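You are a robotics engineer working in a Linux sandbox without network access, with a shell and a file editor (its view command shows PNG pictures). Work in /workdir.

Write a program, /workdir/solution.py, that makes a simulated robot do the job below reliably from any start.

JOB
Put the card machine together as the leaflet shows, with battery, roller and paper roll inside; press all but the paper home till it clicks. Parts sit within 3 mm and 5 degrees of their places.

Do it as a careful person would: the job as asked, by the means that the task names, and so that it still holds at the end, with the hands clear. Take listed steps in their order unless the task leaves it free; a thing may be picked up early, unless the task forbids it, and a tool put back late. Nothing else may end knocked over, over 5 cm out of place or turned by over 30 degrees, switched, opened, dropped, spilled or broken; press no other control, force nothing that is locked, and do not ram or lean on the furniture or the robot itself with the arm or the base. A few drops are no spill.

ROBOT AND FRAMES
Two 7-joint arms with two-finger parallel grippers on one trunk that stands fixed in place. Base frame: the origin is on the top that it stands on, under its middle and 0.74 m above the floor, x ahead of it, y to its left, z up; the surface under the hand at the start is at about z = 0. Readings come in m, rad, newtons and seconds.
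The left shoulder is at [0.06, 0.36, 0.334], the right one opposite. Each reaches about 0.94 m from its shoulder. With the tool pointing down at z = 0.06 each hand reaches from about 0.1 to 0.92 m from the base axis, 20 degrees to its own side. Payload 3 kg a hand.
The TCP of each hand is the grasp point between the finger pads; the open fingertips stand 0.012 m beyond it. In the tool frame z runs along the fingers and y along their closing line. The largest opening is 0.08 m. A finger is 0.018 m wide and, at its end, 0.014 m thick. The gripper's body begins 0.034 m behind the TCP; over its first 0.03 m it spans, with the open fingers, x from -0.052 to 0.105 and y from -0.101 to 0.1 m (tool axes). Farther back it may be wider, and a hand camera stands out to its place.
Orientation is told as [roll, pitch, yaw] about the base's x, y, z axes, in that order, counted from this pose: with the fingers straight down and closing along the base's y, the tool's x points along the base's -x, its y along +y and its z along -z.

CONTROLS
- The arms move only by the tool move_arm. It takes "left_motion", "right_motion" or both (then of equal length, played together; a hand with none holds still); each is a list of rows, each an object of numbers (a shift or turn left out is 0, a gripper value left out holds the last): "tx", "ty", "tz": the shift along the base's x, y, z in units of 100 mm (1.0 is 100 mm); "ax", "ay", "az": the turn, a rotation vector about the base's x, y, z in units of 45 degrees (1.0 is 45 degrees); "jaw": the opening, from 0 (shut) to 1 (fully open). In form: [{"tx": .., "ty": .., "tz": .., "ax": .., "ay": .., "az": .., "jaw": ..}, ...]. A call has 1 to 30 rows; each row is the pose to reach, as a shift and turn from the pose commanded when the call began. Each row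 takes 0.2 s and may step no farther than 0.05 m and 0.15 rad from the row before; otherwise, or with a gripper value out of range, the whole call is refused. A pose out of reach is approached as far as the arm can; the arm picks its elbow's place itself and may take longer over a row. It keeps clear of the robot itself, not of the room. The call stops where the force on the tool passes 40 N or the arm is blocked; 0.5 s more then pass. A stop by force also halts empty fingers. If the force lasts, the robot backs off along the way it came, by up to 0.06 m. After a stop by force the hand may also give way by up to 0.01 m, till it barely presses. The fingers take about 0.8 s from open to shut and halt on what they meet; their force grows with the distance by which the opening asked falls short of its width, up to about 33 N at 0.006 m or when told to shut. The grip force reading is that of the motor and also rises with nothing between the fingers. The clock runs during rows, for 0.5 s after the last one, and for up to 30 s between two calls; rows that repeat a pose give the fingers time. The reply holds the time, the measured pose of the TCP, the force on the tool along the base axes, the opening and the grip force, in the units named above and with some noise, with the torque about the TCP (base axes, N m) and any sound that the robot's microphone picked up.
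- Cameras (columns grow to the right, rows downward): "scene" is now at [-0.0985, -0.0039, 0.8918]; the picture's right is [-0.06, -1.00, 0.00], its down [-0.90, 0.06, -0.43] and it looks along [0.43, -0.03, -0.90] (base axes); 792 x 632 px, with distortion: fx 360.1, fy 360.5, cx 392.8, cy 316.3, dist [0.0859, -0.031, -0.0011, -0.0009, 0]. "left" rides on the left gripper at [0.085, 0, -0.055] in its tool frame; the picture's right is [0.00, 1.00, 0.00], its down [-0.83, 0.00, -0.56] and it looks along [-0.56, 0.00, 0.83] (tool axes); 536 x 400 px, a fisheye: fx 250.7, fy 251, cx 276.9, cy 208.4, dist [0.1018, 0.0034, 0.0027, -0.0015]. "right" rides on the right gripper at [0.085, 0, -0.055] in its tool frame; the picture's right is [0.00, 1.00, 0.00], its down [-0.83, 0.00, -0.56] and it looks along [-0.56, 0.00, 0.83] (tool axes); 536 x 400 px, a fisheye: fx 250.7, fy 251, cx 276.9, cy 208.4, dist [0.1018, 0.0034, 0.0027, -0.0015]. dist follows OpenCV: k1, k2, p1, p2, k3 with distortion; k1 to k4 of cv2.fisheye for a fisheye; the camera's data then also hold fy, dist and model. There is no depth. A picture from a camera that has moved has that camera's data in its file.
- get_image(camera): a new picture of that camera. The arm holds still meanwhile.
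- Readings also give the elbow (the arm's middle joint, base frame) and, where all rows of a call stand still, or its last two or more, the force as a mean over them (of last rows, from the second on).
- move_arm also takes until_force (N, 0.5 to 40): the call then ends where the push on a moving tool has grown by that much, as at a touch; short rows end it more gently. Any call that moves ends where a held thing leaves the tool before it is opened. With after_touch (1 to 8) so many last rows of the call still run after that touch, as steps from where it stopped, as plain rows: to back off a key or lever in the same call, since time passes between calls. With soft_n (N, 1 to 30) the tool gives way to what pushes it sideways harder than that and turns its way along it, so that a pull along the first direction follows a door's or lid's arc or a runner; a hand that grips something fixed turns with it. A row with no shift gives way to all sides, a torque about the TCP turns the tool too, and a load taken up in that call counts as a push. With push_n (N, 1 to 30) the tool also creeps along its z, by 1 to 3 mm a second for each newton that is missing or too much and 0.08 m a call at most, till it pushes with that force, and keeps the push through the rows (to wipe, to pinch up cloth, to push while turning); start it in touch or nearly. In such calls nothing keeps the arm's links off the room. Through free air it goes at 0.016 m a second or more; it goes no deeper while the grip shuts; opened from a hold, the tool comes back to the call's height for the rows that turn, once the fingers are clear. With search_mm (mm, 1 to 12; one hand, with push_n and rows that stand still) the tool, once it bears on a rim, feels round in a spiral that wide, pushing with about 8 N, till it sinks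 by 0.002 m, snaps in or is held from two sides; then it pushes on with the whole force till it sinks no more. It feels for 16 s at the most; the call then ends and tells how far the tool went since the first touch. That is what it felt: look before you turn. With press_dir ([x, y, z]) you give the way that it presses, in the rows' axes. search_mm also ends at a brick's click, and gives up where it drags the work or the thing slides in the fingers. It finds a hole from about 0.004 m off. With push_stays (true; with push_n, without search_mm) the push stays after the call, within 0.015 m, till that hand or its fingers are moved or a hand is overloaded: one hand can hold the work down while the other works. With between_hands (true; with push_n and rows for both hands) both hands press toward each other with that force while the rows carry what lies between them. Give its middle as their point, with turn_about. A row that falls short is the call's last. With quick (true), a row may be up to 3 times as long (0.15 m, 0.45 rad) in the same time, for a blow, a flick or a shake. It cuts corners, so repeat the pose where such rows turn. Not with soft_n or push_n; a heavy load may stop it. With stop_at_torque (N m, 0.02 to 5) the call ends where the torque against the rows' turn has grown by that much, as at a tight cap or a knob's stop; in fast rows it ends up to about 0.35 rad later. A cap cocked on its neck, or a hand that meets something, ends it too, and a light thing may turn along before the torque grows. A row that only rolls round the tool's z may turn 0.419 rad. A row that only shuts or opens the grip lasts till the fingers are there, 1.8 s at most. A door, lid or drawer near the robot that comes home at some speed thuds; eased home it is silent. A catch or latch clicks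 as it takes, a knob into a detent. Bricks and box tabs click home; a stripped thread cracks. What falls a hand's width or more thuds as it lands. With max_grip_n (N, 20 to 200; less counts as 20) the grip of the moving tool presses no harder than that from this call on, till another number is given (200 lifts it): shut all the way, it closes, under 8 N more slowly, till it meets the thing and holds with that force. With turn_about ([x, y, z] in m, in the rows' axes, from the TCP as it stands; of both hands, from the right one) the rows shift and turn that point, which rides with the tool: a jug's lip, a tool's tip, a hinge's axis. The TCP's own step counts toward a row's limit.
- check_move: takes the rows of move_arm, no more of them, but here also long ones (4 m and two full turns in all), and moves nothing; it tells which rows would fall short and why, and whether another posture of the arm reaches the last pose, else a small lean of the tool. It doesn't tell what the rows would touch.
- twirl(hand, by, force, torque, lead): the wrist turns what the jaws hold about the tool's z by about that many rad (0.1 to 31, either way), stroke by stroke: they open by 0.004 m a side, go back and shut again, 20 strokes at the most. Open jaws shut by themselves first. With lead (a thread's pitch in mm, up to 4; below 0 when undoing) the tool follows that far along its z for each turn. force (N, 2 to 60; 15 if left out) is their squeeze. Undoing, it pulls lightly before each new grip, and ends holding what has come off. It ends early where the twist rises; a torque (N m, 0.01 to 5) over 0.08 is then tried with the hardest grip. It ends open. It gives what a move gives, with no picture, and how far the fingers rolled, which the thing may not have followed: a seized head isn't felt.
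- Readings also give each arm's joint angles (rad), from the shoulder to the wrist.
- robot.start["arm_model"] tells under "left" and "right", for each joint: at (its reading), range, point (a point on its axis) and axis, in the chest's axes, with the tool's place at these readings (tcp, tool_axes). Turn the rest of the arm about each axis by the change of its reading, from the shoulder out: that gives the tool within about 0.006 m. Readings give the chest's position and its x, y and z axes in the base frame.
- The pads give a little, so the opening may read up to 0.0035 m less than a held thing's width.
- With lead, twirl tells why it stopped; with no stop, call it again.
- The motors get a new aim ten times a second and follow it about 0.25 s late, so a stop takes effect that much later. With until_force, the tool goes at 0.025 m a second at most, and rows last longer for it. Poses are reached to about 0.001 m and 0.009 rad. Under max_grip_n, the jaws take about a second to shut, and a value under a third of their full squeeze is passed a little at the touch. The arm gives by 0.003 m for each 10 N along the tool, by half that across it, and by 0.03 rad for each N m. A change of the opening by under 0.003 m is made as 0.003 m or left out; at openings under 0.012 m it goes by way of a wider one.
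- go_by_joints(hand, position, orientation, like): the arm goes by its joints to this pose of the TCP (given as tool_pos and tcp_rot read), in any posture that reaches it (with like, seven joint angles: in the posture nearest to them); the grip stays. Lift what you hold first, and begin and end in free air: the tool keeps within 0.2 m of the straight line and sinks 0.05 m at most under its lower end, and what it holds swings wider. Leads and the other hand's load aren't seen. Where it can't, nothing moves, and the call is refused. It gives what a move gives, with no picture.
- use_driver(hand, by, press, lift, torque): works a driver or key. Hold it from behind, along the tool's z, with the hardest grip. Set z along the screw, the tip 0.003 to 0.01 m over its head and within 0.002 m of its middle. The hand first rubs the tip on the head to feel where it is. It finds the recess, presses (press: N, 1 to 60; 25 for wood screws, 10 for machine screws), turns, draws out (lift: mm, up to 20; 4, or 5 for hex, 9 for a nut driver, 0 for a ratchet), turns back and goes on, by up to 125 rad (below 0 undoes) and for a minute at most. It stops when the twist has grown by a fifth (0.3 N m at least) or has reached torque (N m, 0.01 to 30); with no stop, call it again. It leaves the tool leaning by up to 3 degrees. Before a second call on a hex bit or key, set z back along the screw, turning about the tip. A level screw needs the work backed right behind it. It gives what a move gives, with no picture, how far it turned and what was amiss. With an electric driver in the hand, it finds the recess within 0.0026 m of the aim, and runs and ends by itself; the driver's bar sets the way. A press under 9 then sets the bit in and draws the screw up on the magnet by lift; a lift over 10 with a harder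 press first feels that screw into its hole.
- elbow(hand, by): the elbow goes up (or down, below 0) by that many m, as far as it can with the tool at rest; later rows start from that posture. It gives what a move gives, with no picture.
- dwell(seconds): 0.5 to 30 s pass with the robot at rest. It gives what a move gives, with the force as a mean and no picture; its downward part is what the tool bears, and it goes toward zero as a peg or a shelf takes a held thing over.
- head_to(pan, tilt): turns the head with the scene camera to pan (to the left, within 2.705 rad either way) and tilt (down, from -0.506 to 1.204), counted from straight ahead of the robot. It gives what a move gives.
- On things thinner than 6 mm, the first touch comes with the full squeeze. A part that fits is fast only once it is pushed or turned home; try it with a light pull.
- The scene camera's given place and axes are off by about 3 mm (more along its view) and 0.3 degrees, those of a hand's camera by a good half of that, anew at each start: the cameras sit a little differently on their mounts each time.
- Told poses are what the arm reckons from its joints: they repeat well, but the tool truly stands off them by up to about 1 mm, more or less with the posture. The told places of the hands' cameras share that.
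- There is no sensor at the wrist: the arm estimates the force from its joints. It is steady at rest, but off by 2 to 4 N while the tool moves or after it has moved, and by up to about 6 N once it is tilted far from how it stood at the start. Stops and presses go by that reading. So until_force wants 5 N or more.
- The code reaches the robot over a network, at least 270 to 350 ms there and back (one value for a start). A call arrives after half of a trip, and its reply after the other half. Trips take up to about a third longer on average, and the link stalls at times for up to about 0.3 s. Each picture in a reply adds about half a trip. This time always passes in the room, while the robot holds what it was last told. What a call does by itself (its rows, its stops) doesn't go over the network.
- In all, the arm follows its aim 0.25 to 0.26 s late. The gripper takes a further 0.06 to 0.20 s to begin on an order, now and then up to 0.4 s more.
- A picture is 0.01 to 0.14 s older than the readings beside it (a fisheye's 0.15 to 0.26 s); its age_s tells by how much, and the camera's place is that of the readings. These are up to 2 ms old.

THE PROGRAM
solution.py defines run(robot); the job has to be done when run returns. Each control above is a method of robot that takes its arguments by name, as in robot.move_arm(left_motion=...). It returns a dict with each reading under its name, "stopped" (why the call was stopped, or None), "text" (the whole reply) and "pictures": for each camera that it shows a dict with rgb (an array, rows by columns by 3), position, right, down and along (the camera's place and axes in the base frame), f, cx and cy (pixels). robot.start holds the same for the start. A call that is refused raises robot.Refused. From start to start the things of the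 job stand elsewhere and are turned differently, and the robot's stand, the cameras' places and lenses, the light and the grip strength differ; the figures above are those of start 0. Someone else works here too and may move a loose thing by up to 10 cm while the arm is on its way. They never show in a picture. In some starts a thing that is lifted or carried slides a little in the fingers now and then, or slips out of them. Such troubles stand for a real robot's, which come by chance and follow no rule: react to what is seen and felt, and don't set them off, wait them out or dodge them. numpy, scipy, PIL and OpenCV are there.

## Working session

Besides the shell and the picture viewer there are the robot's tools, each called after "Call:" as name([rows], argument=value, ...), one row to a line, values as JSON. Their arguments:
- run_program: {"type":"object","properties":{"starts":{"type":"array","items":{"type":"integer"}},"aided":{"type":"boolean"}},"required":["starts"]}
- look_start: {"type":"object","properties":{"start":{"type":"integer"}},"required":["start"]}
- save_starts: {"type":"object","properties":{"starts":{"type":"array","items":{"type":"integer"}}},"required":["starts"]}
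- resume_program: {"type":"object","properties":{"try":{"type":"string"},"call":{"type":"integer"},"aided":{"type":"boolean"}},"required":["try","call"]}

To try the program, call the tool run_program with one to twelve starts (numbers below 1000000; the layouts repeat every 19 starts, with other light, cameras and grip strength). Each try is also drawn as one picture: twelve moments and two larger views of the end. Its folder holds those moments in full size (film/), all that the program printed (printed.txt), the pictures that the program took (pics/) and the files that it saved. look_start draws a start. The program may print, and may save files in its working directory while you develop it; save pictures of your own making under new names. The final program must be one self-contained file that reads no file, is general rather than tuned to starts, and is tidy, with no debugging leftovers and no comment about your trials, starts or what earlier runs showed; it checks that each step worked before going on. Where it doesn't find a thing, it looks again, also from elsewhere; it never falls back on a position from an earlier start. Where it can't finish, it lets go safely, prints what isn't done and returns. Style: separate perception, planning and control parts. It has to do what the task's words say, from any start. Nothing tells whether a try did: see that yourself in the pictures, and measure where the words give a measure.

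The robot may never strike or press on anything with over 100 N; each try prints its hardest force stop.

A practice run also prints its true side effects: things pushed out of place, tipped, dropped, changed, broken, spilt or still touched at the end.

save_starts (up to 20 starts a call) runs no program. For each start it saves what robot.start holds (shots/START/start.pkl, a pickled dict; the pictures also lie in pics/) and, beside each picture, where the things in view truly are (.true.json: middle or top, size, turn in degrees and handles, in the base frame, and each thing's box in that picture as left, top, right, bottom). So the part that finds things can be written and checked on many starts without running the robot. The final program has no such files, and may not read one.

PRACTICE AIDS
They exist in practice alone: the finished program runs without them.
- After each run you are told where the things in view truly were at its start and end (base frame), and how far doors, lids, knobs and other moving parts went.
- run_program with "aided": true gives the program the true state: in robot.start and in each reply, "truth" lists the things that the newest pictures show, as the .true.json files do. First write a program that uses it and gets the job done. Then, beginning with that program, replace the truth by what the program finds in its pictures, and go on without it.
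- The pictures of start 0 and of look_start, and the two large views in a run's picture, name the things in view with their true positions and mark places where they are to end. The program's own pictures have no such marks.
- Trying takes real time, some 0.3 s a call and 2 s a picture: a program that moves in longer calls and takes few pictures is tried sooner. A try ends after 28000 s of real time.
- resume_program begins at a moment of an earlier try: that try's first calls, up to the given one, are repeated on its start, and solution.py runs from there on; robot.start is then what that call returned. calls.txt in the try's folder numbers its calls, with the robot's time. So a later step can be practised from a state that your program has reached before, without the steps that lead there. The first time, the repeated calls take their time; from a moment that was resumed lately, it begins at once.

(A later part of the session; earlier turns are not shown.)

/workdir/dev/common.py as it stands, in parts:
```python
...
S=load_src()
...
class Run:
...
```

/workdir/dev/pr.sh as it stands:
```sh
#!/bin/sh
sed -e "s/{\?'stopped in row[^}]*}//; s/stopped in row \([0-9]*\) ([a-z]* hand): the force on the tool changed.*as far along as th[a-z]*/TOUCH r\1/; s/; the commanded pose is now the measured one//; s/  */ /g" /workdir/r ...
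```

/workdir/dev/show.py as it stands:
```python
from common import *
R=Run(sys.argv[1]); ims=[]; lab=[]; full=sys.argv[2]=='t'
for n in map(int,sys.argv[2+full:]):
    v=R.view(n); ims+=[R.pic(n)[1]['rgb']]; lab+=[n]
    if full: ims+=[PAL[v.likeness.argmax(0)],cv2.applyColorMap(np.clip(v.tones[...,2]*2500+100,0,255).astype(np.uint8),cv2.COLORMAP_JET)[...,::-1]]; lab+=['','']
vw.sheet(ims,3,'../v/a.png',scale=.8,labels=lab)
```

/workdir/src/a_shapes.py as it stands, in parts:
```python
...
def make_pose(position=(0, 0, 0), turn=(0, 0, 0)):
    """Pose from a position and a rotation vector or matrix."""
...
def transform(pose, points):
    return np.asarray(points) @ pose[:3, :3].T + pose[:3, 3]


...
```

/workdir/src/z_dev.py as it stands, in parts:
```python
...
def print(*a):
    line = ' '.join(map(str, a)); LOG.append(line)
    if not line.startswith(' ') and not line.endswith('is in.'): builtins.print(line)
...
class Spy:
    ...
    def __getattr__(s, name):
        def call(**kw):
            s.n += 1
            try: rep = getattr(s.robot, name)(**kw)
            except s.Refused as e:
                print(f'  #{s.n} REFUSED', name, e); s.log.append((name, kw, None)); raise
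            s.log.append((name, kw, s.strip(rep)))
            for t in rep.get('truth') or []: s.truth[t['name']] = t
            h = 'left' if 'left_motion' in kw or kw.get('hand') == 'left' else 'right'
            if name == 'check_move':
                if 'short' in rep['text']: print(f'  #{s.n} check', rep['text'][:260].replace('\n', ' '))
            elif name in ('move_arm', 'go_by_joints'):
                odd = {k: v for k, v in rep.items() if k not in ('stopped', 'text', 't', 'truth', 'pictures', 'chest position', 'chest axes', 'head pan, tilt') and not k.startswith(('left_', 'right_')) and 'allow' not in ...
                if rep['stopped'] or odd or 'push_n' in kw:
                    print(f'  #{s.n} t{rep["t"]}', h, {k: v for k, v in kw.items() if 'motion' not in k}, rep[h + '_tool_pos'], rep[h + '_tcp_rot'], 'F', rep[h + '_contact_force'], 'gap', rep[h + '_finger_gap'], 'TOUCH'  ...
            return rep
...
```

View /workdir/runs/007_start2/film.png

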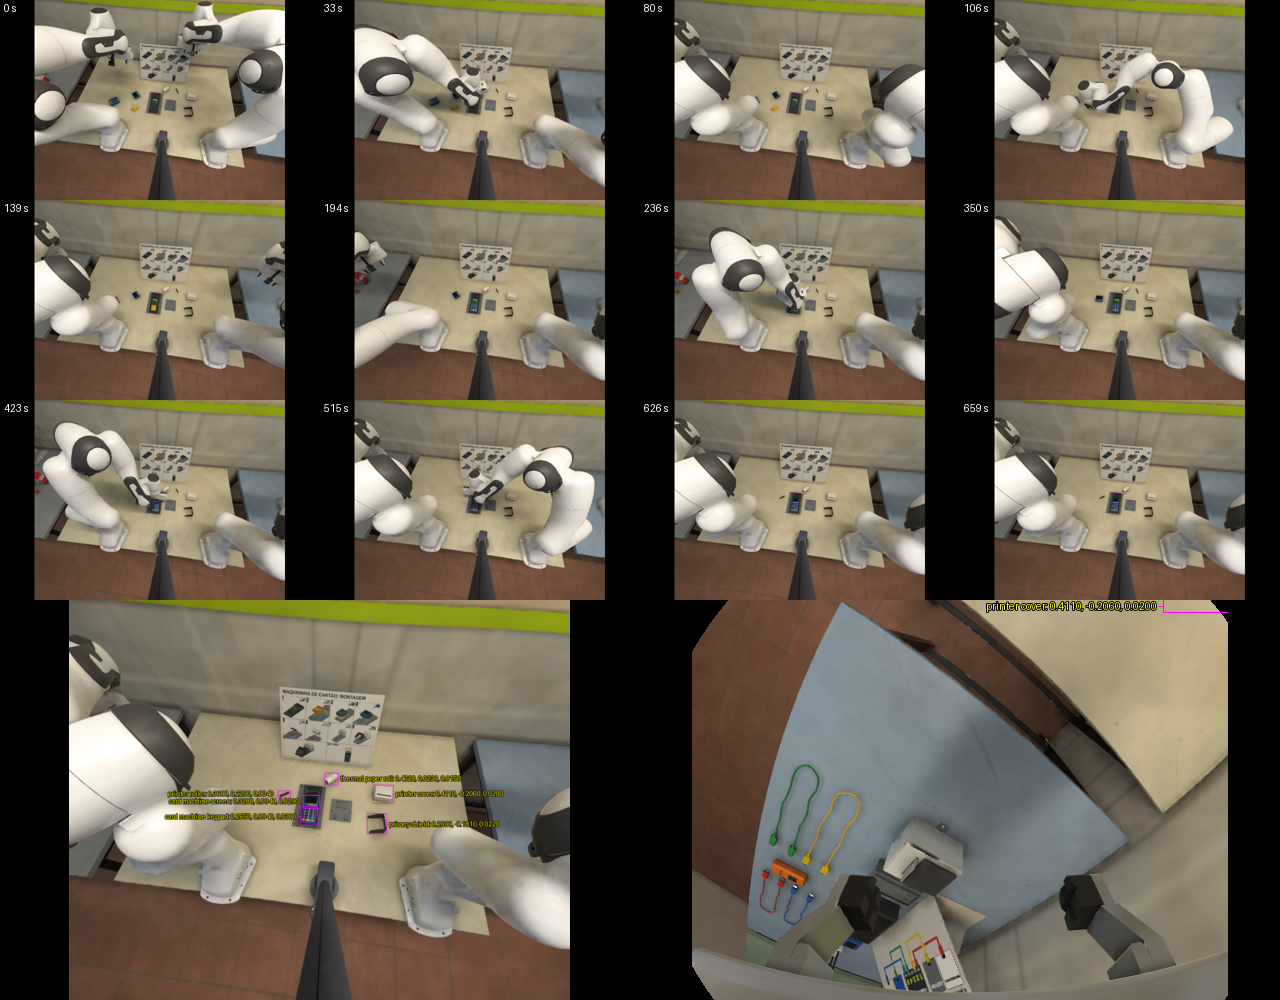

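```bash
cd /workdir/dev && cat > calls.py <<'E'
from common import *
R=Run(sys.argv[1]); np.set_printoptions(precision=3)
for n in range(int(sys.argv[2]),int(sys.argv[3])+1):
    name,kw,r=R.log[n]
    if name not in('move_arm','go_by_joints','elbow','dwell') or not r: continue
    h='left' if 'left_motion' in kw or kw.get('hand')=='left' else 'right'
    print(n,r['t'],h[0],len(kw.get(h+'_motion',[])),{k:v for k,v in kw.items() if k in('until_force','push_n','search_mm')} or '',r[h+'_tool_pos'],r[h+'_tcp_rot'],'F',r[h+'_contact_force'],'T',r[h+'_ft_torque'],'g',r[h+'_finger_gap'],'q',np.round(r[h+'_joint angles'],2).tolist(),str(r['stopped'] or '')[8:int(sys.argv[4]) if len(sys.argv)>4 else 17])
E
python calls.py 007_start2 93 115; python - <<'E'
from common import *
R=Run('007_start2'); print(R.log[0][2]['arm_model']['left']['range']); print(R.log[110][2]['text'])
E
```

```text
93 224.0 l 20  [0.3281, 0.0996, 0.0657] [0.0, -0.004, -3.136] F [-1.0, 0.8, -2.0] T [-0.13, -0.07, -0.03] g 0.0595 q [1.11, 0.17, -0.29, 2.78, 0.24, 0.21, -2.54] 
95 226.8 l 6 {'until_force': 9} [0.3274, 0.1002, 0.0551] [0.002, -0.012, 3.14] F [-0.9, -0.3, -0.8] T [-0.16, -0.11, -0.06] g 0.0595 q [1.07, 0.2, -0.23, 2.77, 0.3, 0.18, -2.6] 
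97 229.4 l 8 {'until_force': 9} [0.3271, 0.1003, 0.0392] [0.002, -0.012, 3.14] F [0.3, -0.2, 1.5] T [-0.01, 0.05, -0.13] g 0.0595 q [1.01, 0.26, -0.15, 2.76, 0.36, 0.14, -2.65] in row 6 
98 231.1 l 4  [0.3272, 0.1, 0.0707] [0.002, -0.012, 3.14] F [-0.3, -1.6, -0.7] T [0.14, -0.09, -0.08] g 0.0595 q [1.1, 0.14, -0.28, 2.79, 0.22, 0.23, -2.53] 
100 234.0 l 7 {'until_force': 9} [0.3274, 0.1002, 0.0536] [0.002, -0.012, 3.14] F [-2.9, -1.2, 0.9] T [0.21, -0.27, 0.06] g 0.0595 q [1.04, 0.21, -0.21, 2.77, 0.3, 0.18, -2.6] 
102 236.4 l 8 {'until_force': 9} [0.3276, 0.1003, 0.0456] [0.0, -0.012, 3.14] F [0.6, 0.2, -0.9] T [-0.06, 0.12, -0.04] g 0.0595 q [1.02, 0.24, -0.18, 2.76, 0.33, 0.16, -2.62] in row 4 
103 247.2 l 6 {'push_n': 14, 'search_mm': 3} [0.328, 0.1033, 0.0374] [0.089, -0.037, 3.127] F [-0.1, -1.4, 2.0] T [0.15, 0.15, -0.11] g 0.0595 q [0.66, 0.27, 0.17, 2.76, 0.55, 0.08, -2.88] in row 6 
104 264.6 l 6 {'push_n': 22, 'search_mm': 3} [0.3288, 0.1004, 0.0375] [0.096, -0.03, 3.136] F [1.3, 1.3, 7.3] T [-0.31, -0.21, -0.09] g 0.0595 q [0.61, 0.28, 0.21, 2.77, 0.49, 0.06, -2.82] 
105 281.6 l 6 {'push_n': 30, 'search_mm': 3} [0.3339, 0.0987, 0.0376] [0.094, -0.031, 3.118] F [-5.5, 2.6, 10.9] T [-0.3, -0.08, -0.01] g 0.0595 q [0.56, 0.28, 0.23, 2.76, 0.4, 0.07, -2.78] 
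106 283.3 l 4  [0.3341, 0.0974, 0.065] [0.089, -0.035, 3.094] F [-0.1, -0.9, 0.6] T [0.07, -0.2, -0.35] g 0.0595 q [0.61, 0.17, 0.18, 2.78, 0.35, 0.17, -2.74] 
108 286.0 l 7 {'until_force': 9} [0.3269, 0.1004, 0.0565] [0.0, -0.023, 3.14] F [1.9, -0.1, 2.1] T [-0.21, 0.3, -0.16] g 0.0595 q [0.78, 0.19, -0.0, 2.78, 0.09, 0.19, -2.44] in row 6 
110 288.1 l 9 {'until_force': 9} [0.3268, 0.1002, 0.0556] [0.0, -0.023, 3.14] F [-0.2, -0.2, -0.1] T [-0.11, -0.06, -0.03] g 0.0595 q [0.78, 0.19, 0.0, 2.78, 0.08, 0.19, -2.44] in row 3 
111 293.4 l 6 {'push_n': 14, 'search_mm': 3} [0.3281, 0.1011, 0.0373] [0.087, 0.0, 3.137] F [1.0, -0.2, 1.6] T [-0.19, 0.15, -0.07] g 0.0595 q [0.53, 0.28, 0.23, 2.8, 0.15, 0.01, -2.54] in row 6 
112 310.9 l 6 {'push_n': 22, 'search_mm': 3} [0.3282, 0.0987, 0.0373] [0.098, 0.005, 3.124] F [1.2, -1.1, 6.0] T [-0.01, -0.01, -0.4] g 0.0595 q [0.49, 0.29, 0.26, 2.8, 0.06, -0.0, -2.49] 
113 327.9 l 6 {'push_n': 30, 'search_mm': 3} [0.3309, 0.0957, 0.0377] [0.094, 0.005, 3.134] F [-1.4, 1.1, 8.8] T [-0.44, -0.29, -0.16] g 0.0595 q [0.48, 0.29, 0.24, 2.79, -0.01, 0.0, -2.42] 
114 329.6 l 4  [0.3297, 0.0964, 0.0647] [0.085, 0.003, 3.117] F [-0.7, -1.1, -1.2] T [-0.05, 0.04, -0.22] g 0.0595 q [0.39, 0.18, 0.35, 2.81, 0.02, 0.1, -2.45] 
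115 331.0 l 3  [0.331, 0.0957, 0.0677] [0.094, 0.005, 3.134] F [-0.3, -0.2, 0.5] T [-0.33, -0.02, -0.25] g 0.0595 q [0.37, 0.17, 0.37, 2.82, 0.05, 0.1, -2.46] 
[[-2.86234, 2.86234], [-1.72788, 1.72788], [-2.86234, 2.86234], [0.10472, 3.03687], [-2.86234, 2.86234], [-0.57596, 3.12414], [-3.64774, 2.07694]]
t: 288.1
left_tool_pos: [0.3268, 0.1002, 0.0556]
left_tcp_rot: [0.0, -0.023, 3.14]
left_contact_force: [-0.2, -0.2, -0.1]
left_ft_torque: [-0.11, -0.06, -0.03]
left_finger_gap: 0.0595
left_finger_force: 33.6
left_joint angles: [0.784, 0.192, 0.0, 2.777, 0.082, 0.188, -2.44]
left_elbow: [0.1599, 0.26, 0.6278]
right_tool_pos: [0.2997, -0.6701, 0.3594]
right_tcp_rot: [0.005, 0.002, -0.899]
right_contact_force: [0.0, 0.0, 0.9]
right_ft_torque: [0.05, 0.04, 0.03]
right_finger_gap: 0.08
right_finger_force: 0.0
right_joint angles: [-0.557, -0.529, -0.319, 2.496, -0.168, 1.159, 0.131]
right_elbow: [-0.032, -0.333, 0.6461]
left joints allow a turn about the tool's z of: [2.094, -5.236]
chest position: [-0.0001, -0.0002, 0.334]
chest axes: [[1.0, 0.0, 0.0], [0.0, 1.0, 0.0], [0.0, 0.0, 1.0]]
head pan, tilt: [0.136, 1.098]
stopped in row 3 (left hand): the force on the tool changed by as much as was asked; the commanded pose now lies on the row's line, as far along as the tool got
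```

```bash
cd /workdir/dev && python show.py 007_start2 39 41 43 79 96 107 147 164 179
```

```text
(no output)
```

View /workdir/v/a.png

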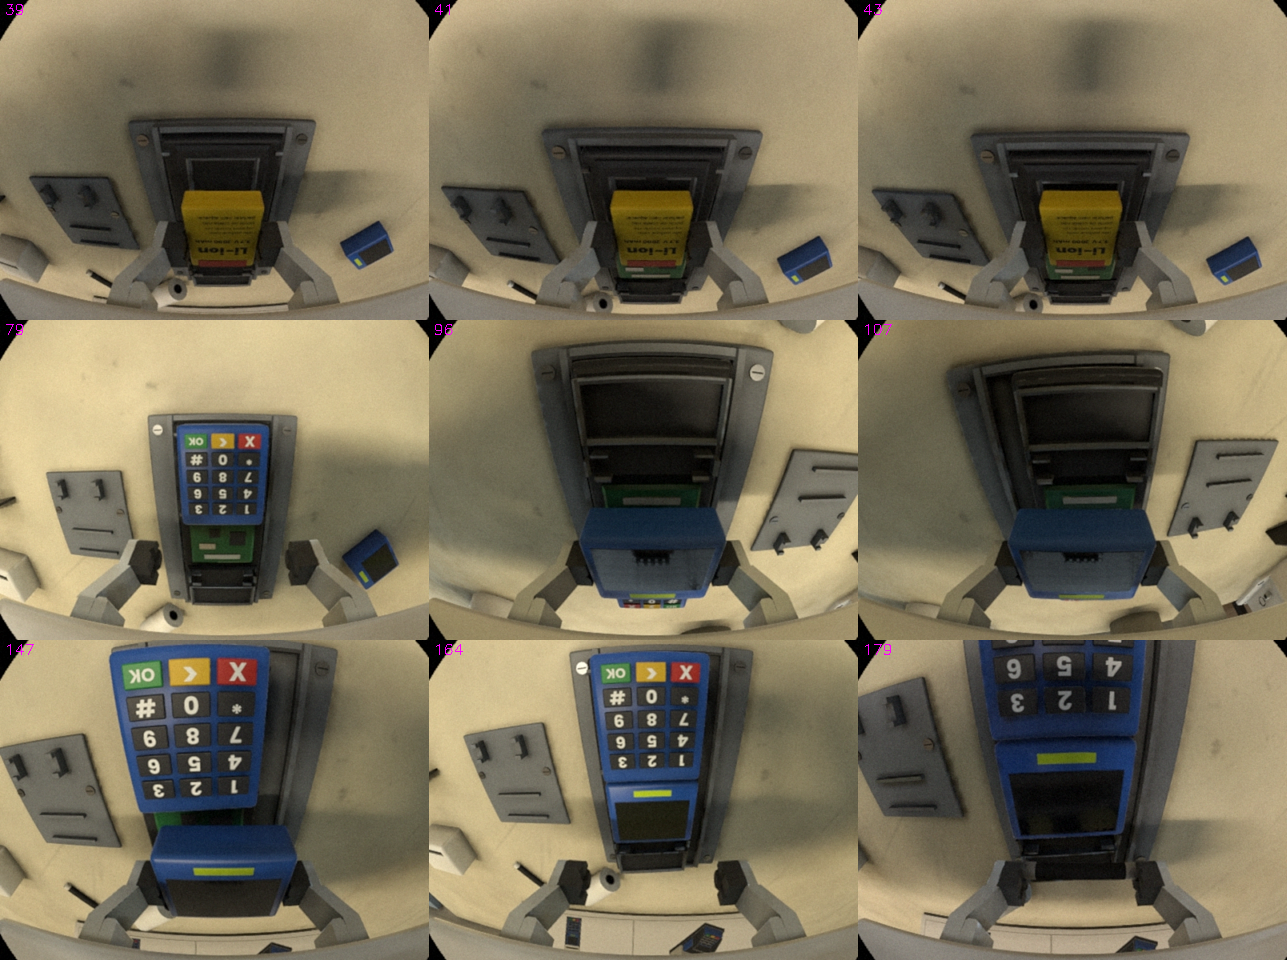

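```bash
cd /workdir && sh dev/pr.sh 007_start2 170 | sed -n 122,132p; echo; sh dev/pr.sh 007_start3 200 | grep -v "rel \[\| hold \[\|push_n" | sed -n 9,62p
```

```text
 #196 t517.2 right {'until_force': 9} [0.3663, 0.0997, 0.0449] [-0.002, 0.0, 0.0] F [0.6, 0.9, 2.0] gap 0.0567 TOUCH 
The roller: it would not go home.
 #206 found cov:0.55@411,-206,-2 pri:0.64@269,-181,-81 pap:0.63@461,22,45 rol:0.49@360,220,31
 #207 grasp roller left [359.59 220.08 14.5 -0. 0. 31.2 ] open 0.076 cost 0.4 legs 1 ([0.36, 0.22, 0.004], 34.0, 0)
 #209 found 
The roller: it is not where it was.
 #212 found cov:0.53@411,-206,-2 pri:0.64@269,-181,-81 pap:0.51@463,23,45 rol:0.48@360,220,31
 #213 grasp roller left [359.53 220.08 14.5 -0. 0. 31.19] open 0.076 cost 0.4 legs 1 ([0.36, 0.22, 0.004], 34.0, 0)
 #215 found 
The roller: it is not where it was.
 #218 found cov:0.55@411,-206,-2 pri:0.64@269,-181,-81 pap:0.55@463,23,45 rol:0.49@360,220,31

The battery is in.
 #53 found cov:0.55@488,-245,-60 key:0.36@176,248,100 scr:0.74@444,110,48 pri:0.60@281,-384,-172 pap:0.80@250,-125,75 rol:0.20@602,63,75
 #54 grasp keypad right [178.45 236.01 18.15 0. -0. 99.73] open 0.078 cost 0.9 legs 1 ([0.179, 0.246, 0.011], 98.0, 0)
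 #57 found key:0.40@179,246,98
 #58 grasp keypad right [180.76 234.18 18.15 -0. 0. 98.35] open 0.078 cost 0.9 legs 1 ([0.179, 0.246, 0.011], 98.0, 0)
 #65 t168.1 right {} [0.2473, 0.0524, 0.0646] [0.003, -0.012, 0.626] F [-0.3, -0.3, -1.0] gap 0.0053 stopped in row 9 (right hand): the held thing left the tool 
The keypad: it slipped out of the fingers.
 #69 found cov:0.51@488,-245,-60 scr:0.74@444,110,48 pri:0.48@284,-383,-169 pap:0.80@250,-124,75
 #70 grasp keypad right [180.76 234.18 18.15 -0. 0. 98.35] open 0.078 cost 0.9 legs 1 ([0.256, 0.117, 0.011], 58.0, 0)
 #73 found 
The keypad: it is not where it was.
 #77 found cov:0.53@488,-245,-60 key:0.39@255,118,59 scr:0.74@444,110,48 pri:0.48@284,-383,-169 pap:0.80@250,-124,75 rol:0.21@689,-21,-0
 #78 grasp keypad right [254.79 118.47 18.15 -0. -0. 58.59] open 0.078 cost 0.3 legs 1 ([0.256, 0.117, 0.011], 58.0, 0)
 #81 found key:0.56@256,118,58
 #82 grasp keypad right [255.78 117.9 18.16 -0. 0.01 58.36] open 0.078 cost 0.3 legs 1 ([0.256, 0.117, 0.011], 58.0, 0)
 #95 t253.6 right {'until_force': 9} [0.2684, -0.049, 0.0376] [-0.001, -0.023, -0.004] F [-0.1, -1.0, -0.7] gap 0.0594 TOUCH 
 #104 t272.0 right {'until_force': 9} [0.2663, -0.05, 0.0366] [-0.007, -0.056, 0.009] F [-1.3, -2.7, -2.4] gap 0.0594 TOUCH 
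 #106 t274.7 right {} [0.2661, -0.0499, 0.0339] [0.0, -0.056, 0.006] F [0.5, -1.2, -0.8] gap 0.0673 None {'stops so far': '1, the hardest at 46 N'}
 #107 t276.3 right {} [0.2624, -0.0501, 0.0946] [0.0, -0.056, 0.004] F [0.6, -1.2, -0.3] gap 0.0673 None {'stops so far': '1, the hardest at 46 N'}
 #108 seated [-0.46 -0.12 0.71 0.19 0.47 0.29] 0.93 ([0.266, -0.05, 0.027], 0.0, 0)
 #109 t278.5 right {} [0.2615, -0.0498, 0.1091] [-0.002, -0.056, 0.004] F [-0.6, -1.2, -0.8] gap 0.0673 None {'stops so far': '1, the hardest at 46 N'}
 #110 t283.8 right {} [0.3001, -0.6704, 0.3606] [0.005, 0.002, -0.901] F [1.3, -1.3, -0.6] gap 0.0799 None {'stops so far': '1, the hardest at 46 N'}
The keypad is in.
 #111 found cov:0.53@488,-245,-60 scr:0.73@444,110,48 pri:0.42@280,-384,-171 pap:0.76@250,-125,75 rol:0.25@325,82,118
 #112 grasp screen left [443.89 110.05 16.1 -0. -0. 47.77] open 0.078 cost 0.3 legs 1 ([0.442, 0.108, 0.01], 51.0, 0)
 #113 t293.4 left {} [0.4438, 0.11, 0.0913] [0.004, 0.003, 0.832] F [0.4, -0.5, -0.2] gap 0.0799 None {'stops so far': '1, the hardest at 46 N'}
 #114 found scr:0.63@442,108,50 rol:0.66@323,79,114
 #115 grasp screen left [442.29 107.78 16.13 -0. 0. 50.5 ] open 0.078 cost 0.3 legs 1 ([0.442, 0.108, 0.01], 51.0, 0)
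 #116 t298.7 left {} [0.4424, 0.1075, 0.091] [-0.004, -0.002, 0.881] F [0.7, -0.3, 1.2] gap 0.0799 None {'stops so far': '1, the hardest at 46 N'}
 #117 t303.7 left {'until_force': 9} [0.4422, 0.1081, 0.0159] [-0.003, -0.001, 0.88] F [0.8, 0.3, 1.5] gap 0.0799 None {'stops so far': '1, the hardest at 46 N'}
 #118 t305.7 left {} [0.4422, 0.1081, 0.0159] [-0.004, -0.002, 0.882] F [0.8, 0.3, 1.6] gap 0.0594 None {'stops so far': '1, the hardest at 46 N'}
 #119 t307.3 left {} [0.4418, 0.1089, 0.0606] [-0.004, -0.002, 0.882] F [0.3, -0.4, -0.1] gap 0.0594 None {'stops so far': '1, the hardest at 46 N'}
 #122 t311.3 left {} [0.328, -0.0504, 0.0655] [0.0, 0.0, 0.002] F [0.8, -0.1, 0.7] gap 0.0594 None {'stops so far': '1, the hardest at 46 N'}
 #124 t314.1 left {'until_force': 9} [0.329, -0.0506, 0.0549] [0.0, 0.0, 0.002] F [0.2, 0.4, 0.3] gap 0.0594 None {'stops so far': '1, the hardest at 46 N'}
 #126 t317.4 left {'until_force': 9} [0.3291, -0.0502, 0.0332] [0.0, 0.007, 0.002] F [-1.2, 0.1, 4.8] gap 0.0594 None {'stops so far': '1, the hardest at 46 N'}
 #129 t323.2 left {} [0.3284, -0.0503, 0.032] [-0.002, 0.0, 0.004] F [0.3, -0.1, 0.4] gap 0.0673 None {'stops so far': '1, the hardest at 46 N'}
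 #130 t324.9 left {} [0.3285, -0.0493, 0.0834] [0.005, 0.005, 0.005] F [0.3, -0.9, -0.1] gap 0.0673 None {'stops so far': '1, the hardest at 46 N'}
 #131 t326.3 left {} [0.3287, -0.0503, 0.0921] [-0.004, -0.002, 0.005] F [1.0, -0.5, 0.3] gap 0.0673 None {'stops so far': '1, the hardest at 46 N'}
 #132 seated [-0.17 -0.12 0.43 -0.17 0.19 0.08] 1.0 ([0.328, -0.05, 0.026], 0.0, 0)
 #133 t328.7 left {} [0.3286, -0.0503, 0.1099] [-0.004, -0.002, 0.005] F [0.5, -0.7, 0.0] gap 0.0673 None {'stops so far': '1, the hardest at 46 N'}
 #134 t333.9 left {} [0.3732, 0.6152, 0.3303] [0.001, 0.003, 0.792] F [1.0, -0.9, -1.4] gap 0.0799 None {'stops so far': '1, the hardest at 46 N'}
 #135 t335.8 left {} [0.3001, 0.6698, 0.3609] [0.002, 0.005, 0.904] F [1.1, -0.5, -0.1] gap 0.0799 None {'stops so far': '1, the hardest at 46 N'}
The screen is in.
 #136 found cov:0.57@487,-245,-59 pri:0.41@280,-384,-171 pap:0.75@250,-125,75
 #137 grasp roller left [322.72 79.04 14.5 -0. 0. -65.79] open 0.076 cost 0.3 legs 1 ([0.323, 0.079, 0.004], -66.0, 0)
 #138 t346.5 left {} [0.3228, 0.0787, 0.0889] [0.0, -0.002, -1.154] F [1.5, -0.1, 0.9] gap 0.0799 None {'stops so far': '1, the hardest at 46 N'}
 #139 found rol:0.74@323,80,-66
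 #140 grasp roller left [323.11 79.91 14.5 0. 0. -65.73] open 0.076 cost 0.3 legs 1 ([0.323, 0.079, 0.004], -66.0, 0)
 #141 t350.6 left {} [0.3232, 0.0805, 0.09] [0.0, -0.002, -1.145] F [1.1, 0.2, 0.5] gap 0.076 None {'stops so far': '1, the hardest at 46 N'}
 #142 t355.7 left {'until_force': 9} [0.3232, 0.08, 0.0136] [0.0, -0.002, -1.143] F [0.3, -0.8, -0.4] gap 0.076 None {'stops so far': '1, the hardest at 46 N'}
 #143 t357.6 left {} [0.3233, 0.08, 0.0136] [0.0, -0.002, -1.143] F [0.5, -0.8, -0.5] gap 0.0571 None {'stops so far': '1, the hardest at 46 N'}
 #144 t359.3 left {} [0.3229, 0.0798, 0.0592] [0.0, -0.002, -1.145] F [0.5, -0.8, -0.7] gap 0.0571 None {'stops so far': '1, the hardest at 46 N'}
 #147 t363.4 left {} [0.3647, -0.0502, 0.0619] [0.0, 0.0, -0.002] F [0.2, -0.6, -0.7] gap 0.0571 None {'stops so far': '1, the hardest at 46 N'}
 #149 t366.6 left {'until_force': 9} [0.3649, -0.0502, 0.0441] [0.0, 0.0, -0.003] F [-0.2, -0.4, 1.0] gap 0.0571 None {'stops so far': '1, the hardest at 46 N'}
```

```bash
cd /workdir && sh dev/pr.sh 007_start7 200 | sed -n 1,34p;  sh dev/pr.sh 007_start7 200 | grep -A3 -B3 "slipped\|perched"; echo; sh dev/pr.sh 007_start18 200 | grep -B5 -A3 "met something"
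```

```text
 #0 found cov:0.73@153,-56,-169 key:0.28@263,271,-175 scr:0.58@497,212,106 bat:0.70@160,196,-136 pri:0.84@134,-180,41 pap:0.90@348,190,29 rol:0.55@260,139,2
 calib [320.92 49.95 0. 0. 0. 0.09] [-1.04 -1.98 -0.99 -0.12 0. 0. ]
 calib [320.3 50.37 -0. 0. 0. 0.08] [ 1.97 1.09 -5.16 -0.08 -0. -0. ]
 #27 found cov:0.74@155,-60,-169 key:0.28@265,267,-175 scr:0.60@499,209,106 bat:0.67@162,193,-136 pri:0.88@137,-184,41 pap:0.94@350,187,29 rol:0.55@263,136,2
 #28 check right hand would fall short: row 9, 10 (row 9: the arm would meet the robot's body; short by 0.012 m and 0.017 rad; no clear posture reaches the last pose from here; it does with the tool t
 #29 check right hand would fall short: row 9, 10 (row 9: the arm would meet the robot's body; short by 0.007 m and 0.017 rad; no clear posture reaches the last pose from here; it does with the tool t
 #30 check right hand would fall short: row 9, 10 (row 9: the arm would meet the robot's body; short by 0.014 m and 0.017 rad; no clear posture reaches the last pose from here; it does with the tool t
 #31 check right hand would fall short: row 9, 10 (row 9: the arm would meet the robot's body; short by 0.012 m and 0.052 rad; no clear posture reaches the last pose from here; it does with the tool t
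 #32 check right hand would fall short: row 9, 10 (row 9: the arm would meet the robot's body; short by 0.009 m and 0.035 rad; no clear posture reaches the last pose from here; it does with the tool t
 #33 check right hand would fall short: row 10, 11 (row 10: the arm would meet the robot's body; short by 0.015 m and 0.017 rad; no clear posture reaches the last pose from here; it does with the tool
 #34 check right hand would fall short: row 9, 10 (row 9: the arm would meet the robot's body; short by 0.012 m and 0.052 rad; no clear posture reaches the last pose from here; it does with the tool t
 #35 check right hand would fall short: row 10 (row 10: the arm would meet the robot's body; short by 0.03 m and 0.0 rad; no clear posture reaches the last pose from here; it does with the tool turned
 #36 check right hand would fall short: row 10, 11 (row 10: the arm would meet the robot's body; short by 0.015 m and 0.017 rad; no clear posture reaches the last pose from here; it does with the tool
 #37 grasp battery right [156.48 186.91 16.5 -0. -14.9 43.95] open 0.054 cost 2.0 legs 1 ([0.163, 0.192, 0.006], -136.0, 0)
 #40 found bat:0.81@163,193,-136
 #41 check right hand would fall short: row 1, 2 (row 1: the arm would meet the robot's body; short by 0.014 m and 0.122 rad; no clear posture reaches the last pose from here; it does with the tool tu
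 #42 check right hand would fall short: row 1, 2 (row 1: the arm would meet the robot's body; short by 0.007 m and 0.087 rad; no clear posture reaches the last pose from here; it does with the tool tu
 #43 check right hand would fall short: row 1, 2 (row 1: the arm would meet the robot's body; short by 0.022 m and 0.14 rad; no clear posture reaches the last pose from here; it does with the tool tur
 #44 check right hand would fall short: row 5, 6 (row 5: the arm would meet the robot's body; short by 0.006 m and 0.663 rad; no clear posture reaches the last pose from here; it does with the tool tu
 #45 check right hand would fall short: row 5, 6 (row 5: the arm would meet the robot's body; short by 0.004 m and 0.663 rad; no clear posture reaches the last pose from here; it does with the tool tu
 #46 check right hand would fall short: row 1, 2 (row 1: the arm would meet the robot's body; short by 0.034 m and 0.367 rad; no clear posture reaches the last pose from here; it does with the tool tu
 #47 check right hand would fall short: row 7, 8, 9 (row 7: the arm would meet the robot's body; short by 0.011 m and 0.052 rad; no clear posture reaches the last pose from here; it does with the tool
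 #48 check right hand would fall short: row 2 (row 2: the arm would meet the robot's body; short by 0.027 m and 0.0 rad; no clear posture reaches the last pose from here; it does with the tool turned 
 #49 grasp battery right [156.58 186.94 16.49 0. -14.9 44.15] open 0.054 cost 2.0 legs 1 ([0.163, 0.192, 0.006], -136.0, 0)
 #54 hold [ 5.53 0.29 -12.42 0.01 -14.95 179.97] 0.91
 #57 hold [ 6.18 0.29 -12.23 0.01 -15.29 179.97] 0.86
 rel [-1.06 0.25 28.18 -0.12 -0.5 -0.3 ] mach [ 0.11 0.18 0.36 0.12 -0.06 -0.13]
 #59 hold [ 5.88 0.36 -12.39 0.01 -15.34 179.97] 0.87
 rel [ 0.22 0.37 5.77 -0.12 0.05 0.2 ] mach [-0.25 -0.04 0.22 0.12 -0.09 -0.11]
 #60 t119.4 right {'until_force': 9} [0.2734, 0.0513, 0.0383] [0.0, -0.267, -3.138] F [-1.1, -1.4, 2.2] gap 0.0353 TOUCH 
 #61 t121.5 right {'push_n': 14} [0.2733, 0.0514, 0.038] [-0.002, -0.267, -3.138] F [-0.2, -5.7, 15.9] gap 0.0353 None 
 #62 t123.5 right {'push_n': 22} [0.2731, 0.0512, 0.0373] [-0.002, -0.262, -3.138] F [1.3, -6.7, 22.0] gap 0.0353 None 
 #63 t125.5 right {'push_n': 30} [0.2731, 0.0512, 0.0373] [-0.002, -0.262, -3.138] F [3.1, -8.0, 27.5] gap 0.0353 None 
 #66 hold [ 6.71 0.21 -11.83 0.01 -15.28 179.97] 0.89
 #193 found cov:0.73@155,-60,-169 pri:0.78@136,-184,41 pap:0.94@350,187,29 rol:0.57@262,136,2
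 #194 grasp roller right [262.47 135.98 14.5 0. 0. 92.15] open 0.027 cost 4.3 legs 1 ([0.262, 0.134, 0.008], 4.0, 7)
 #197 found pap:0.56@351,187,27 rol:0.40@261,138,-176
 #200 perched [ 261.4 134.01 7.61 7.2 -0.04 -176.14] 0.9 ([0.262, 0.134, 0.008], 4.0, 7)
 #201 grasp roller right [261.32 135.26 17.53 0. 7.21 93.87] open 0.027 cost 4.3 legs 1 ([0.262, 0.134, 0.008], 4.0, 7)
 #206 hold [ 0.04 0.61 -9.9 0. -0.04 89.99] 0.88
 #215 found cov:0.75@155,-60,-168 pri:0.78@136,-184,41 pap:0.95@350,187,29 rol:0.60@259,181,2
--
 #268 found cov:0.87@156,-60,-170 pri:0.61@138,-185,41
 #269 grasp printer cover left [155.83 -60.41 30. 0. 0. 9.78] open 0.080 cost 0.3 legs 1 ([0.156, -0.06, 0.02], -170.0, 0)
 #273 t577.1 left {} [0.1559, -0.0602, 0.0747] [-0.003, 0.002, 0.168] F [-0.3, 1.3, -0.7] gap 0.0608 stopped in row 4 (left hand): the held thing left the tool 
The printer cover: it slipped out of the fingers.
 #277 found cov:0.87@154,-56,-167 pri:0.82@136,-184,41
 #278 grasp printer cover left [154.44 -56.24 30. -0. -0. 12.73] open 0.080 cost 0.3 legs 1 ([0.156, -0.056, 0.02], -169.0, 0)
 #281 found cov:0.89@156,-57,-168 pri:0.61@138,-185,41
 #282 grasp printer cover left [155.52 -56.63 30.01 0. 0. 11.63] open 0.080 cost 0.3 legs 1 ([0.156, -0.056, 0.02], -169.0, 0)
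 #287 hold [ 0.74 0.08 -9.82 -0. -0.2 179.99] 0.93
 #289 t616.0 left {} [0.2709, -0.0233, 0.0945] [-0.007, -0.002, -1.386] F [-1.3, 0.4, -0.7] gap 0.0209 stopped in row 14 (left hand): the held thing left the tool 
The printer cover: it slipped out of the fingers.
 #293 found cov:0.83@242,-39,117 pri:0.81@137,-184,41
 #294 grasp printer cover left [242.25 -38.63 30. 0. 0. -62.62] open 0.080 cost 0.3 legs 1 ([0.242, -0.039, 0.024], 117.0, 5)
 #297 found cov:0.51@244,-43,112 pri:0.89@138,-185,41
 #300 perched [241.52 -39.26 24.67 -4.74 -2.65 117. ] 0.98 ([0.242, -0.039, 0.024], 117.0, 5)
 #301 grasp printer cover left [240.99 -40.04 34.62 4.74 2.65 -63.01] open 0.080 cost 0.3 legs 1 ([0.242, -0.039, 0.024], 117.0, 5)
 #306 hold [ 0.75 0.14 -9.92 0. -0.41 -180. ] 0.94
 #309 hold [ 1.13 0.19 -9.28 0. -0.22 180. ] 0.83

 #71 found cov:0.63@399,-306,-17 key:0.35@336,330,153 scr:0.70@383,216,139 pri:0.70@203,-241,100 pap:0.53@401,-119,135 rol:0.54@421,-20,105
 #72 grasp keypad right [335.52 330.47 18.15 -0. -0. -27.47] open 0.078 cost 0.3 legs 3 ([0.336, 0.329, 0.011], 154.0, 0)
 #76 found key:0.44@335,329,154 scr:0.52@382,214,141
 #77 grasp keypad right [335.08 329.43 18.14 -0. 0. -26.01] open 0.078 cost 0.3 legs 1 ([0.336, 0.329, 0.011], 154.0, 0)
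 #79 t207.1 right {'until_force': 9} [0.336, 0.3295, 0.0318] [0.005, 0.0, -0.452] F [0.2, 1.2, 1.0] gap 0.0799 TOUCH 
The keypad: the fingers met something on their way down.
 #84 found cov:0.32@402,-308,165 key:0.46@322,404,152 scr:0.70@383,216,139 pri:0.71@203,-241,100 pap:0.74@399,-122,135 rol:0.52@421,-20,105
 #85 grasp keypad left [321.96 403.95 18.15 -0. -0. -28. ] open 0.078 cost 0.3 legs 1 ([0.322, 0.402, 0.011], 155.0, 0)
 #87 found key:0.35@322,403,155
```

```bash
cd /workdir && sed -i "s/('stopped', 'text', 't',/('stopped', 'stops so far', 'text', 't',/" src/z_dev.py && sed -i "/None {'stops so far': '[^']*'}$/{/push_n/!d}; s/, 'stops so far': '[^']*'//; s/{'stops so far': '[^']*'}//" runs/007_start3/dev.txt && sh dev/pr.sh 007_start3 170 | sed -n '/#87 /,/#108/p;/The printer cover is in/,/#2[89][0-9] /p' | head -42; echo; sh dev/pr.sh 007_start7 170 | sed -n '/#66 /,/battery is in/p' | grep -v "check\|hold \["
```

```text
 #87 hold [-0.34 0.43 -7.43 -0. 0.27 0.01] 0.94
 #90 hold [-0.9 0.43 -7.5 0. 0.86 0.01] 0.87
 rel [-1.29 0.48 29.79 -0.23 0.43 0.22] mach [ 0.71 -0.12 0.4 0. 0.03 -0.03]
 #92 hold [-1.04 0.62 -7.51 -0. 1.16 -0.03] 0.79
 rel [-1.77 -0.75 19.53 0.28 0.22 0.18] mach [ 2.62 0.36 -0.25 0.01 0.02 -0.07]
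 #94 hold [-1.04 0.2 -7.7 0. 1.11 -0. ] 0.8
 rel [-0.64 -0.1 19.12 -0. 0.28 -0.11] mach [ 2.57 0.15 -0.34 0. 0.03 -0.1 ]
 #95 t253.6 right {'until_force': 9} [0.2684, -0.049, 0.0376] [-0.001, -0.023, -0.004] F [-0.1, -1.0, -0.7] gap 0.0594 TOUCH 
 #97 hold [-1.03 0.38 -7.28 0. 2.65 -0.02] 0.9
 rel [ 2.27 1.43 30.35 -0.05 1.31 -0.33] mach [ 0.84 -0.12 0.35 -0.01 0.02 0.04]
 #99 hold [-1. 0.41 -7.38 0. 2.95 -0.02] 0.79
 rel [-0.97 -0.24 19.18 0.3 0.51 0.36] mach [ 1.14 0.33 -0.39 -0.01 0.04 -0.13]
 #101 hold [-1.17 0.37 -7.41 0. 3.06 -0.03] 0.82
 rel [-0.73 0.02 18.72 -0.27 0.12 -0.16] mach [ 2.51 -0.15 -0.08 -0.01 0.02 -0.1 ]
 #103 hold [-1.19 0.54 -7.38 0. 3.04 -0.06] 0.84
 rel [-0.55 -0.46 19.35 0.31 0.08 -0.12] mach [ 2.6 0.09 0.12 -0.02 0.04 -0.13]
 #104 t272.0 right {'until_force': 9} [0.2663, -0.05, 0.0366] [-0.007, -0.056, 0.009] F [-1.3, -2.7, -2.4] gap 0.0594 TOUCH 
 #105 t273.4 right {'push_n': 14} [0.2661, -0.05, 0.034] [0.0, -0.056, 0.004] F [-0.7, -1.2, -2.2] gap 0.0594 stopped in row 3 (right hand): the force on the tool passed 
 rel [-0.57 -0.18 0.39 -0.01 0.02 0.03] mach [ 0.57 0.17 -0.39 0.01 -0.02 -0.03]
 #108 seated [-0.46 -0.12 0.71 0.19 0.47 0.29] 0.93 ([0.266, -0.05, 0.027], 0.0, 0)
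The printer cover is in.
 #219 found pri:0.42@279,-384,-176
 #220 check left hand would fall short: row 12 (row 12: the arm would meet the other arm; short by 0.035 m and 0.017 rad; another posture of the arm reaches the last pose
 #221 check left hand would fall short: row 12 (row 12: the arm would meet the other arm; short by 0.022 m and 0.017 rad; another posture of the arm reaches the last pose
 #222 grasp privacy shield right [ 273.34 -384.02 30. 0. 14.9 4.37] open 0.080 cost 1.4 legs 1 ([0.28, -0.38, 0.022], -174.0, 0)
 #224 found pri:0.52@280,-380,-174
 #225 check right hand would fall short: row 2 (row 2: the arm would meet the robot's body; short by 0.053 m and 0.0 rad; another posture of the arm reaches the last pose
 #226 check right hand would fall short: row 2 (row 2: the arm would meet the robot's body; short by 0.029 m and 0.0 rad; another posture of the arm reaches the last pose
 #229 grasp privacy shield left [ 274.31 -380.43 29.99 -0. -0. 6.38] open 0.080 cost 0.3 legs 1 ([0.28, -0.38, 0.022], -174.0, 0)
 #232 found pri:0.32@276,-379,-177
 #235 perched [ 279.37 -379.93 22.49 0.25 -0.6 -173.42] 0.94 ([0.28, -0.38, 0.022], -174.0, 0)
 #236 grasp privacy shield left [ 273.49 -380.57 30.55 -0.25 0.6 6.58] open 0.080 cost 0.3 legs 1 ([0.28, -0.38, 0.022], -174.0, 0)
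 #241 hold [ 5.86 0.44 -8.1 -0.01 0.52 179.95] 0.99
 #243 t562.1 left {} [0.2878, -0.1721, 0.0789] [-0.002, 0.007, -1.909] F [-1.5, -1.1, 1.4] gap 0.0032 stopped in row 17 (left hand): the held thing left the tool {'stops 
The privacy shield: it slipped out of the fingers.
 #247 found 
 #248 grasp privacy shield left [ 273.49 -380.57 30.55 -0.25 0.6 6.58] open 0.080 cost 0.3 legs 1 ([0.282, -0.197, 0.038], 71.0, 68)
 #251 found 
The privacy shield: it is not where it was.
 #255 found pri:0.31@289,-201,-106
 #256 grasp privacy shield left [ 287.6 -206.41 30. 0. 0. -106.31] open 0.080 cost 0.4 legs 1 ([0.282, -0.197, 0.038], 71.0, 68)
 #259 found 

 rel [-1.38 -0.3 13.27 0.24 0.12 0.18] mach [-0.59 0.51 0.88 -0.24 -0.1 -0.08]
 rel [ 0.89 0.41 6.48 0.25 -0.09 0.2 ] mach [-0.7 0.41 0.28 -0.26 -0.11 -0.1 ]
 rel [ 0.36 0.34 6.45 0.27 -0.11 -0.35] mach [-0.77 0.5 0.34 -0.27 -0.11 -0.08]
 #72 t138.2 right {'push_n': 14} [0.272, 0.0514, 0.0381] [-0.003, -0.267, -3.138] F [0.6, -1.1, 13.4] gap 0.0353 None 
 #73 t140.3 right {'push_n': 22} [0.2722, 0.0512, 0.0372] [-0.002, -0.264, -3.14] F [2.1, -6.2, 23.9] gap 0.0353 None 
 #74 t142.3 right {'push_n': 30} [0.2722, 0.0513, 0.0371] [-0.002, -0.264, -3.14] F [4.0, -8.0, 29.7] gap 0.0353 None 
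 rel [-2.78 -0.26 13.1 0.23 -0.08 0.08] mach [-0.44 0.34 0.34 -0.23 -0.09 -0.09]
 rel [ 0.23 0.13 6.06 0.23 -0.06 0.23] mach [-0.74 0.35 0.16 -0.23 -0.12 -0.1 ]
 #80 t150.3 right {'until_force': 9} [0.2729, 0.0511, 0.0381] [0.0, -0.267, 3.136] F [-1.2, -0.7, 1.0] gap 0.0353 TOUCH 
 #81 t152.4 right {'push_n': 14} [0.2726, 0.0512, 0.0378] [-0.002, -0.269, 3.14] F [-0.3, -4.8, 15.1] gap 0.0353 None 
 #82 t154.4 right {'push_n': 22} [0.2725, 0.0513, 0.0371] [-0.002, -0.263, 3.137] F [1.7, -6.1, 21.2] gap 0.0353 None 
 #83 t156.4 right {'push_n': 30} [0.2725, 0.0513, 0.0371] [-0.002, -0.264, 3.138] F [3.3, -7.6, 29.0] gap 0.0353 None 
The battery: it would not go home.
 #94 found cov:0.73@155,-60,-169 key:0.27@265,267,-174 scr:0.59@499,209,106 bat:0.88@440,-79,-1 pri:0.81@137,-184,41 pap:0.95@351,187,29 rol:0.52@263,136,2
 #95 grasp battery right [440.37 -79.12 16.5 -0. 0. -0.53] open 0.054 cost 0.3 legs 1 ([0.441, -0.079, 0.006], 0.0, 0)
 #97 found bat:0.78@442,-79,180
 #98 grasp battery right [441.73 -78.79 16.49 0. 0. -0.26] open 0.054 cost 0.3 legs 1 ([0.441, -0.079, 0.006], 0.0, 0)
 #106 t211.1 right {'until_force': 9} [0.4345, -0.0844, 0.0254] [0.0, -0.428, 0.597] F [0.4, 1.1, 1.5] gap 0.0353 TOUCH 
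 #111 found cov:0.73@155,-60,-168 key:0.28@265,267,-174 scr:0.59@499,209,106 bat:0.94@436,-83,31 pri:0.81@136,-184,41 pap:0.96@350,187,29 rol:0.55@262,136,2
 #112 grasp battery right [436.09 -82.93 16.5 -0. 0. 31.38] open 0.054 cost 0.3 legs 1 ([0.437, -0.083, 0.006], 34.0, 0)
 #114 found bat:0.79@437,-83,34
 #115 grasp battery right [436.69 -82.54 16.49 -0. 0. 33.96] open 0.054 cost 0.3 legs 1 ([0.437, -0.083, 0.006], 34.0, 0)
 rel [-0.88 -0.38 27.73 0.22 0.18 0.02] mach [0.49 0.44 0.08 0.01 0.01 0.08]
 rel [ 0.05 0.39 6.45 -0.3 -0.26 -0.4 ] mach [ 0.99 0.4 0.33 0.01 -0.01 0.09]
 #126 t254.6 right {'until_force': 9} [0.264, 0.0507, 0.038] [0.0, -0.007, 0.005] F [0.2, 0.6, 2.0] gap 0.0353 TOUCH 
 #127 t256.7 right {'push_n': 14} [0.2639, 0.0512, 0.0376] [0.0, -0.006, 0.002] F [-0.5, -2.9, 13.3] gap 0.0353 None 
 #128 t258.7 right {'push_n': 22} [0.2637, 0.051, 0.0367] [0.0, -0.004, 0.002] F [-0.6, -6.4, 21.8] gap 0.0353 None {'heard': 'snap'}
 rel [-0.46 -0.4 -0.09 0.01 -0.01 -0.06] mach [ 0.46 0.4 0.09 -0.01 0.01 0.06]
 #132 seated [-0.12 0.49 0.23 -0.02 0.63 -0.13] 0.99 ([0.265, 0.05, 0.026], 0.0, 0)
The battery is in.
```

```bash
cd /workdir/dev && cat >> common.py <<'E'
def jac(model,q):
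    pose=np.eye(4); A=[];P=[]
    for at,a,p,ax in zip(model['at'],q,np.array(model['point']),np.array(model['axis'])):
        A.append(pose[:3,:3]@ax); P.append(S.transform(pose,p)); pose=pose@S.make_pose(p,(a-at)*ax)@S.make_pose(-p)
    t=S.transform(pose,model['tcp']); A=np.array(A);P=np.array(P)
    return np.vstack([np.cross(A,t-P).T,A.T])
E
python - <<'E'
from common import *
for r in ['006','007_start0','007_start2','007_start3','007_start7','007_start8','007_start18']:
    R=Run(r); last=None
    for n,(name,kw,rep) in enumerate(R.log):
        if name=='move_arm' and rep and 'push_n' in kw:
            h='left' if 'left_motion' in kw else 'right'; q=np.array(rep[h+'_joint angles']); p=rep[h+'_tool_pos']
            if last is not None and np.abs(q-last).max()<.6: continue
            last=q; M=np.linalg.pinv(jac(R.log[0][2]['arm_model'][h],q).T)
            print(r[-6:],n,h[0],'r %.2f'%np.hypot(p[0]-.06,p[1]-(.36 if h=='left' else -.36)),q,np.linalg.norm(M[:3],axis=1).round(1),rep[h+'_contact_force'])
E
```

```text
006 42 r r 0.46 [ 0.    0.72  0.95  2.4  -1.17  0.62 -1.24] [3.3 4.3 6. ] [-0.7, -4.7, 14.0]
006 133 l r 0.44 [-0.53  0.89  1.12  2.45 -1.37  0.79  1.69] [3.5 4.1 5.4] [-1.1, 4.6, 15.1]
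006 266 l r 0.45 [-0.7   1.29  1.3   2.42 -1.61  1.2  -1.44] [3.2 4.1 3.9] [0.0, 1.0, 0.5]
start0 46 r r 0.37 [-0.37  0.7   1.07  2.63 -1.38  0.62 -1.22] [3.7 4.4 7.9] [0.3, -2.7, 13.8]
start0 75 r r 0.37 [-0.53  0.97  1.19  2.63 -1.55  0.87  1.97] [3.4 4.4 5.9] [1.3, -4.4, 11.6]
start0 98 l r 0.49 [ 0.08  0.68  0.79  2.32 -1.02  0.55  1.69] [3.4 4.  5.6] [-2.2, 2.3, 11.6]
start0 200 l r 0.52 [-0.33  1.16  1.21  2.18 -1.42  1.05 -1.41] [3.1 4.1 3.6] [-0.1, -0.3, 2.2]
start0 224 r r 0.38 [-0.64  1.15  1.29  2.62 -1.6   1.07  1.94] [3.2 4.5 5. ] [1.1, -2.5, 12.3]
start2 49 r r 0.50 [ 0.69  0.51  0.39  2.33 -0.54  0.38  1.54] [3.2 4.  5.1] [-0.9, -3.0, 11.8]
start2 74 l r 0.34 [ 1.25  0.26 -0.33  2.72  0.73  0.44  0.22] [3.6 3.4 8.8] [0.7, 1.7, 13.9]
start2 103 l r 0.37 [ 0.67  0.27  0.17  2.77  0.55  0.08 -2.88] [4.2 5.9 7.4] [-0.1, -1.4, 2.0]
start2 160 l r 0.38 [ 0.25  0.29  0.37  2.73 -0.66  0.17  1.28] [ 4.5  3.5 12.6] [2.1, 0.5, 7.2]
start3 45 l r 0.46 [-0.01  0.74  0.96  2.4  -1.19  0.63 -1.23] [3.3 4.3 5.9] [-0.2, 3.3, 13.8]
start3 105 r r 0.37 [ 0.68  0.3   0.15  2.73 -0.81  0.12  1.63] [ 5.3  4.5 12.3] [-0.7, -1.2, -2.2]
start7 61 r r 0.46 [-0.24  1.05  1.12  2.31 -1.09  0.85 -1.46] [3.2 4.2 4.2] [-0.2, -5.7, 15.9]
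start7 127 r r 0.46 [-0.21  1.02  1.16  2.38 -1.43  0.92  2.  ] [3.  4.2 4.6] [-0.5, -2.9, 13.3]
start7 156 r r 0.46 [-0.3   1.25  1.25  2.37 -1.56  1.12 -1.13] [2.9 4.2 3.9] [-1.3, -3.5, 13.5]
start7 186 l r 0.41 [-0.11  0.51  0.76  2.56 -1.09  0.39 -1.5 ] [4.  3.8 8.9] [-0.6, 3.4, 0.5]
start8 60 l r 0.30 [-0.51 -0.73  1.98  2.82  1.6   0.65 -0.02] [4.9 4.  9.4] [-2.3, -1.4, 13.4]
start8 84 r r 0.49 [ 0.05  0.92  1.07  2.3  -1.29  0.81 -1.07] [2.9 4.4 4.6] [0.1, -5.5, 14.0]
start8 109 l r 0.33 [-1.29 -0.36  2.46  2.77  1.19  0.24  0.02] [ 3.7  5.3 14.8] [-1.3, 0.5, 12.5]
start8 205 r r 0.54 [ 0.44  0.58  0.54  2.21 -0.65  0.51  1.49] [3.2 4.2 4.7] [0.4, -3.5, 13.4]
start8 233 r r 0.49 [ 0.58  0.5   0.56  2.37 -0.68  0.42 -1.44] [3.  4.2 6. ] [0.4, -5.9, 15.2]
tart18 62 r r 0.44 [ 0.01  0.75  1.01  2.46 -1.26  0.64 -1.08] [3.3 4.3 6.2] [1.5, -0.9, 11.8]
tart18 100 l r 0.35 [-1.18 -0.35  2.53  2.74  1.09  0.23 -2.85] [ 3.5  5.2 14.5] [-1.3, 3.1, 13.7]
tart18 159 l r 0.40 [-0.27  0.57  0.93  2.58 -1.19  0.49  1.71] [3.8 4.1 8.5] [-1.9, 2.6, 14.1]
tart18 206 r r 0.49 [ 0.44  0.48  0.46  2.37 -0.58  0.39  1.4 ] [3.4 3.9 5.6] [-2.9, -3.4, 15.0]
tart18 234 l r 0.35 [-0.46  0.8   1.2   2.7  -1.46  0.73 -1.1 ] [3.6 4.7 7.6] [0.4, 1.0, 13.1]
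```

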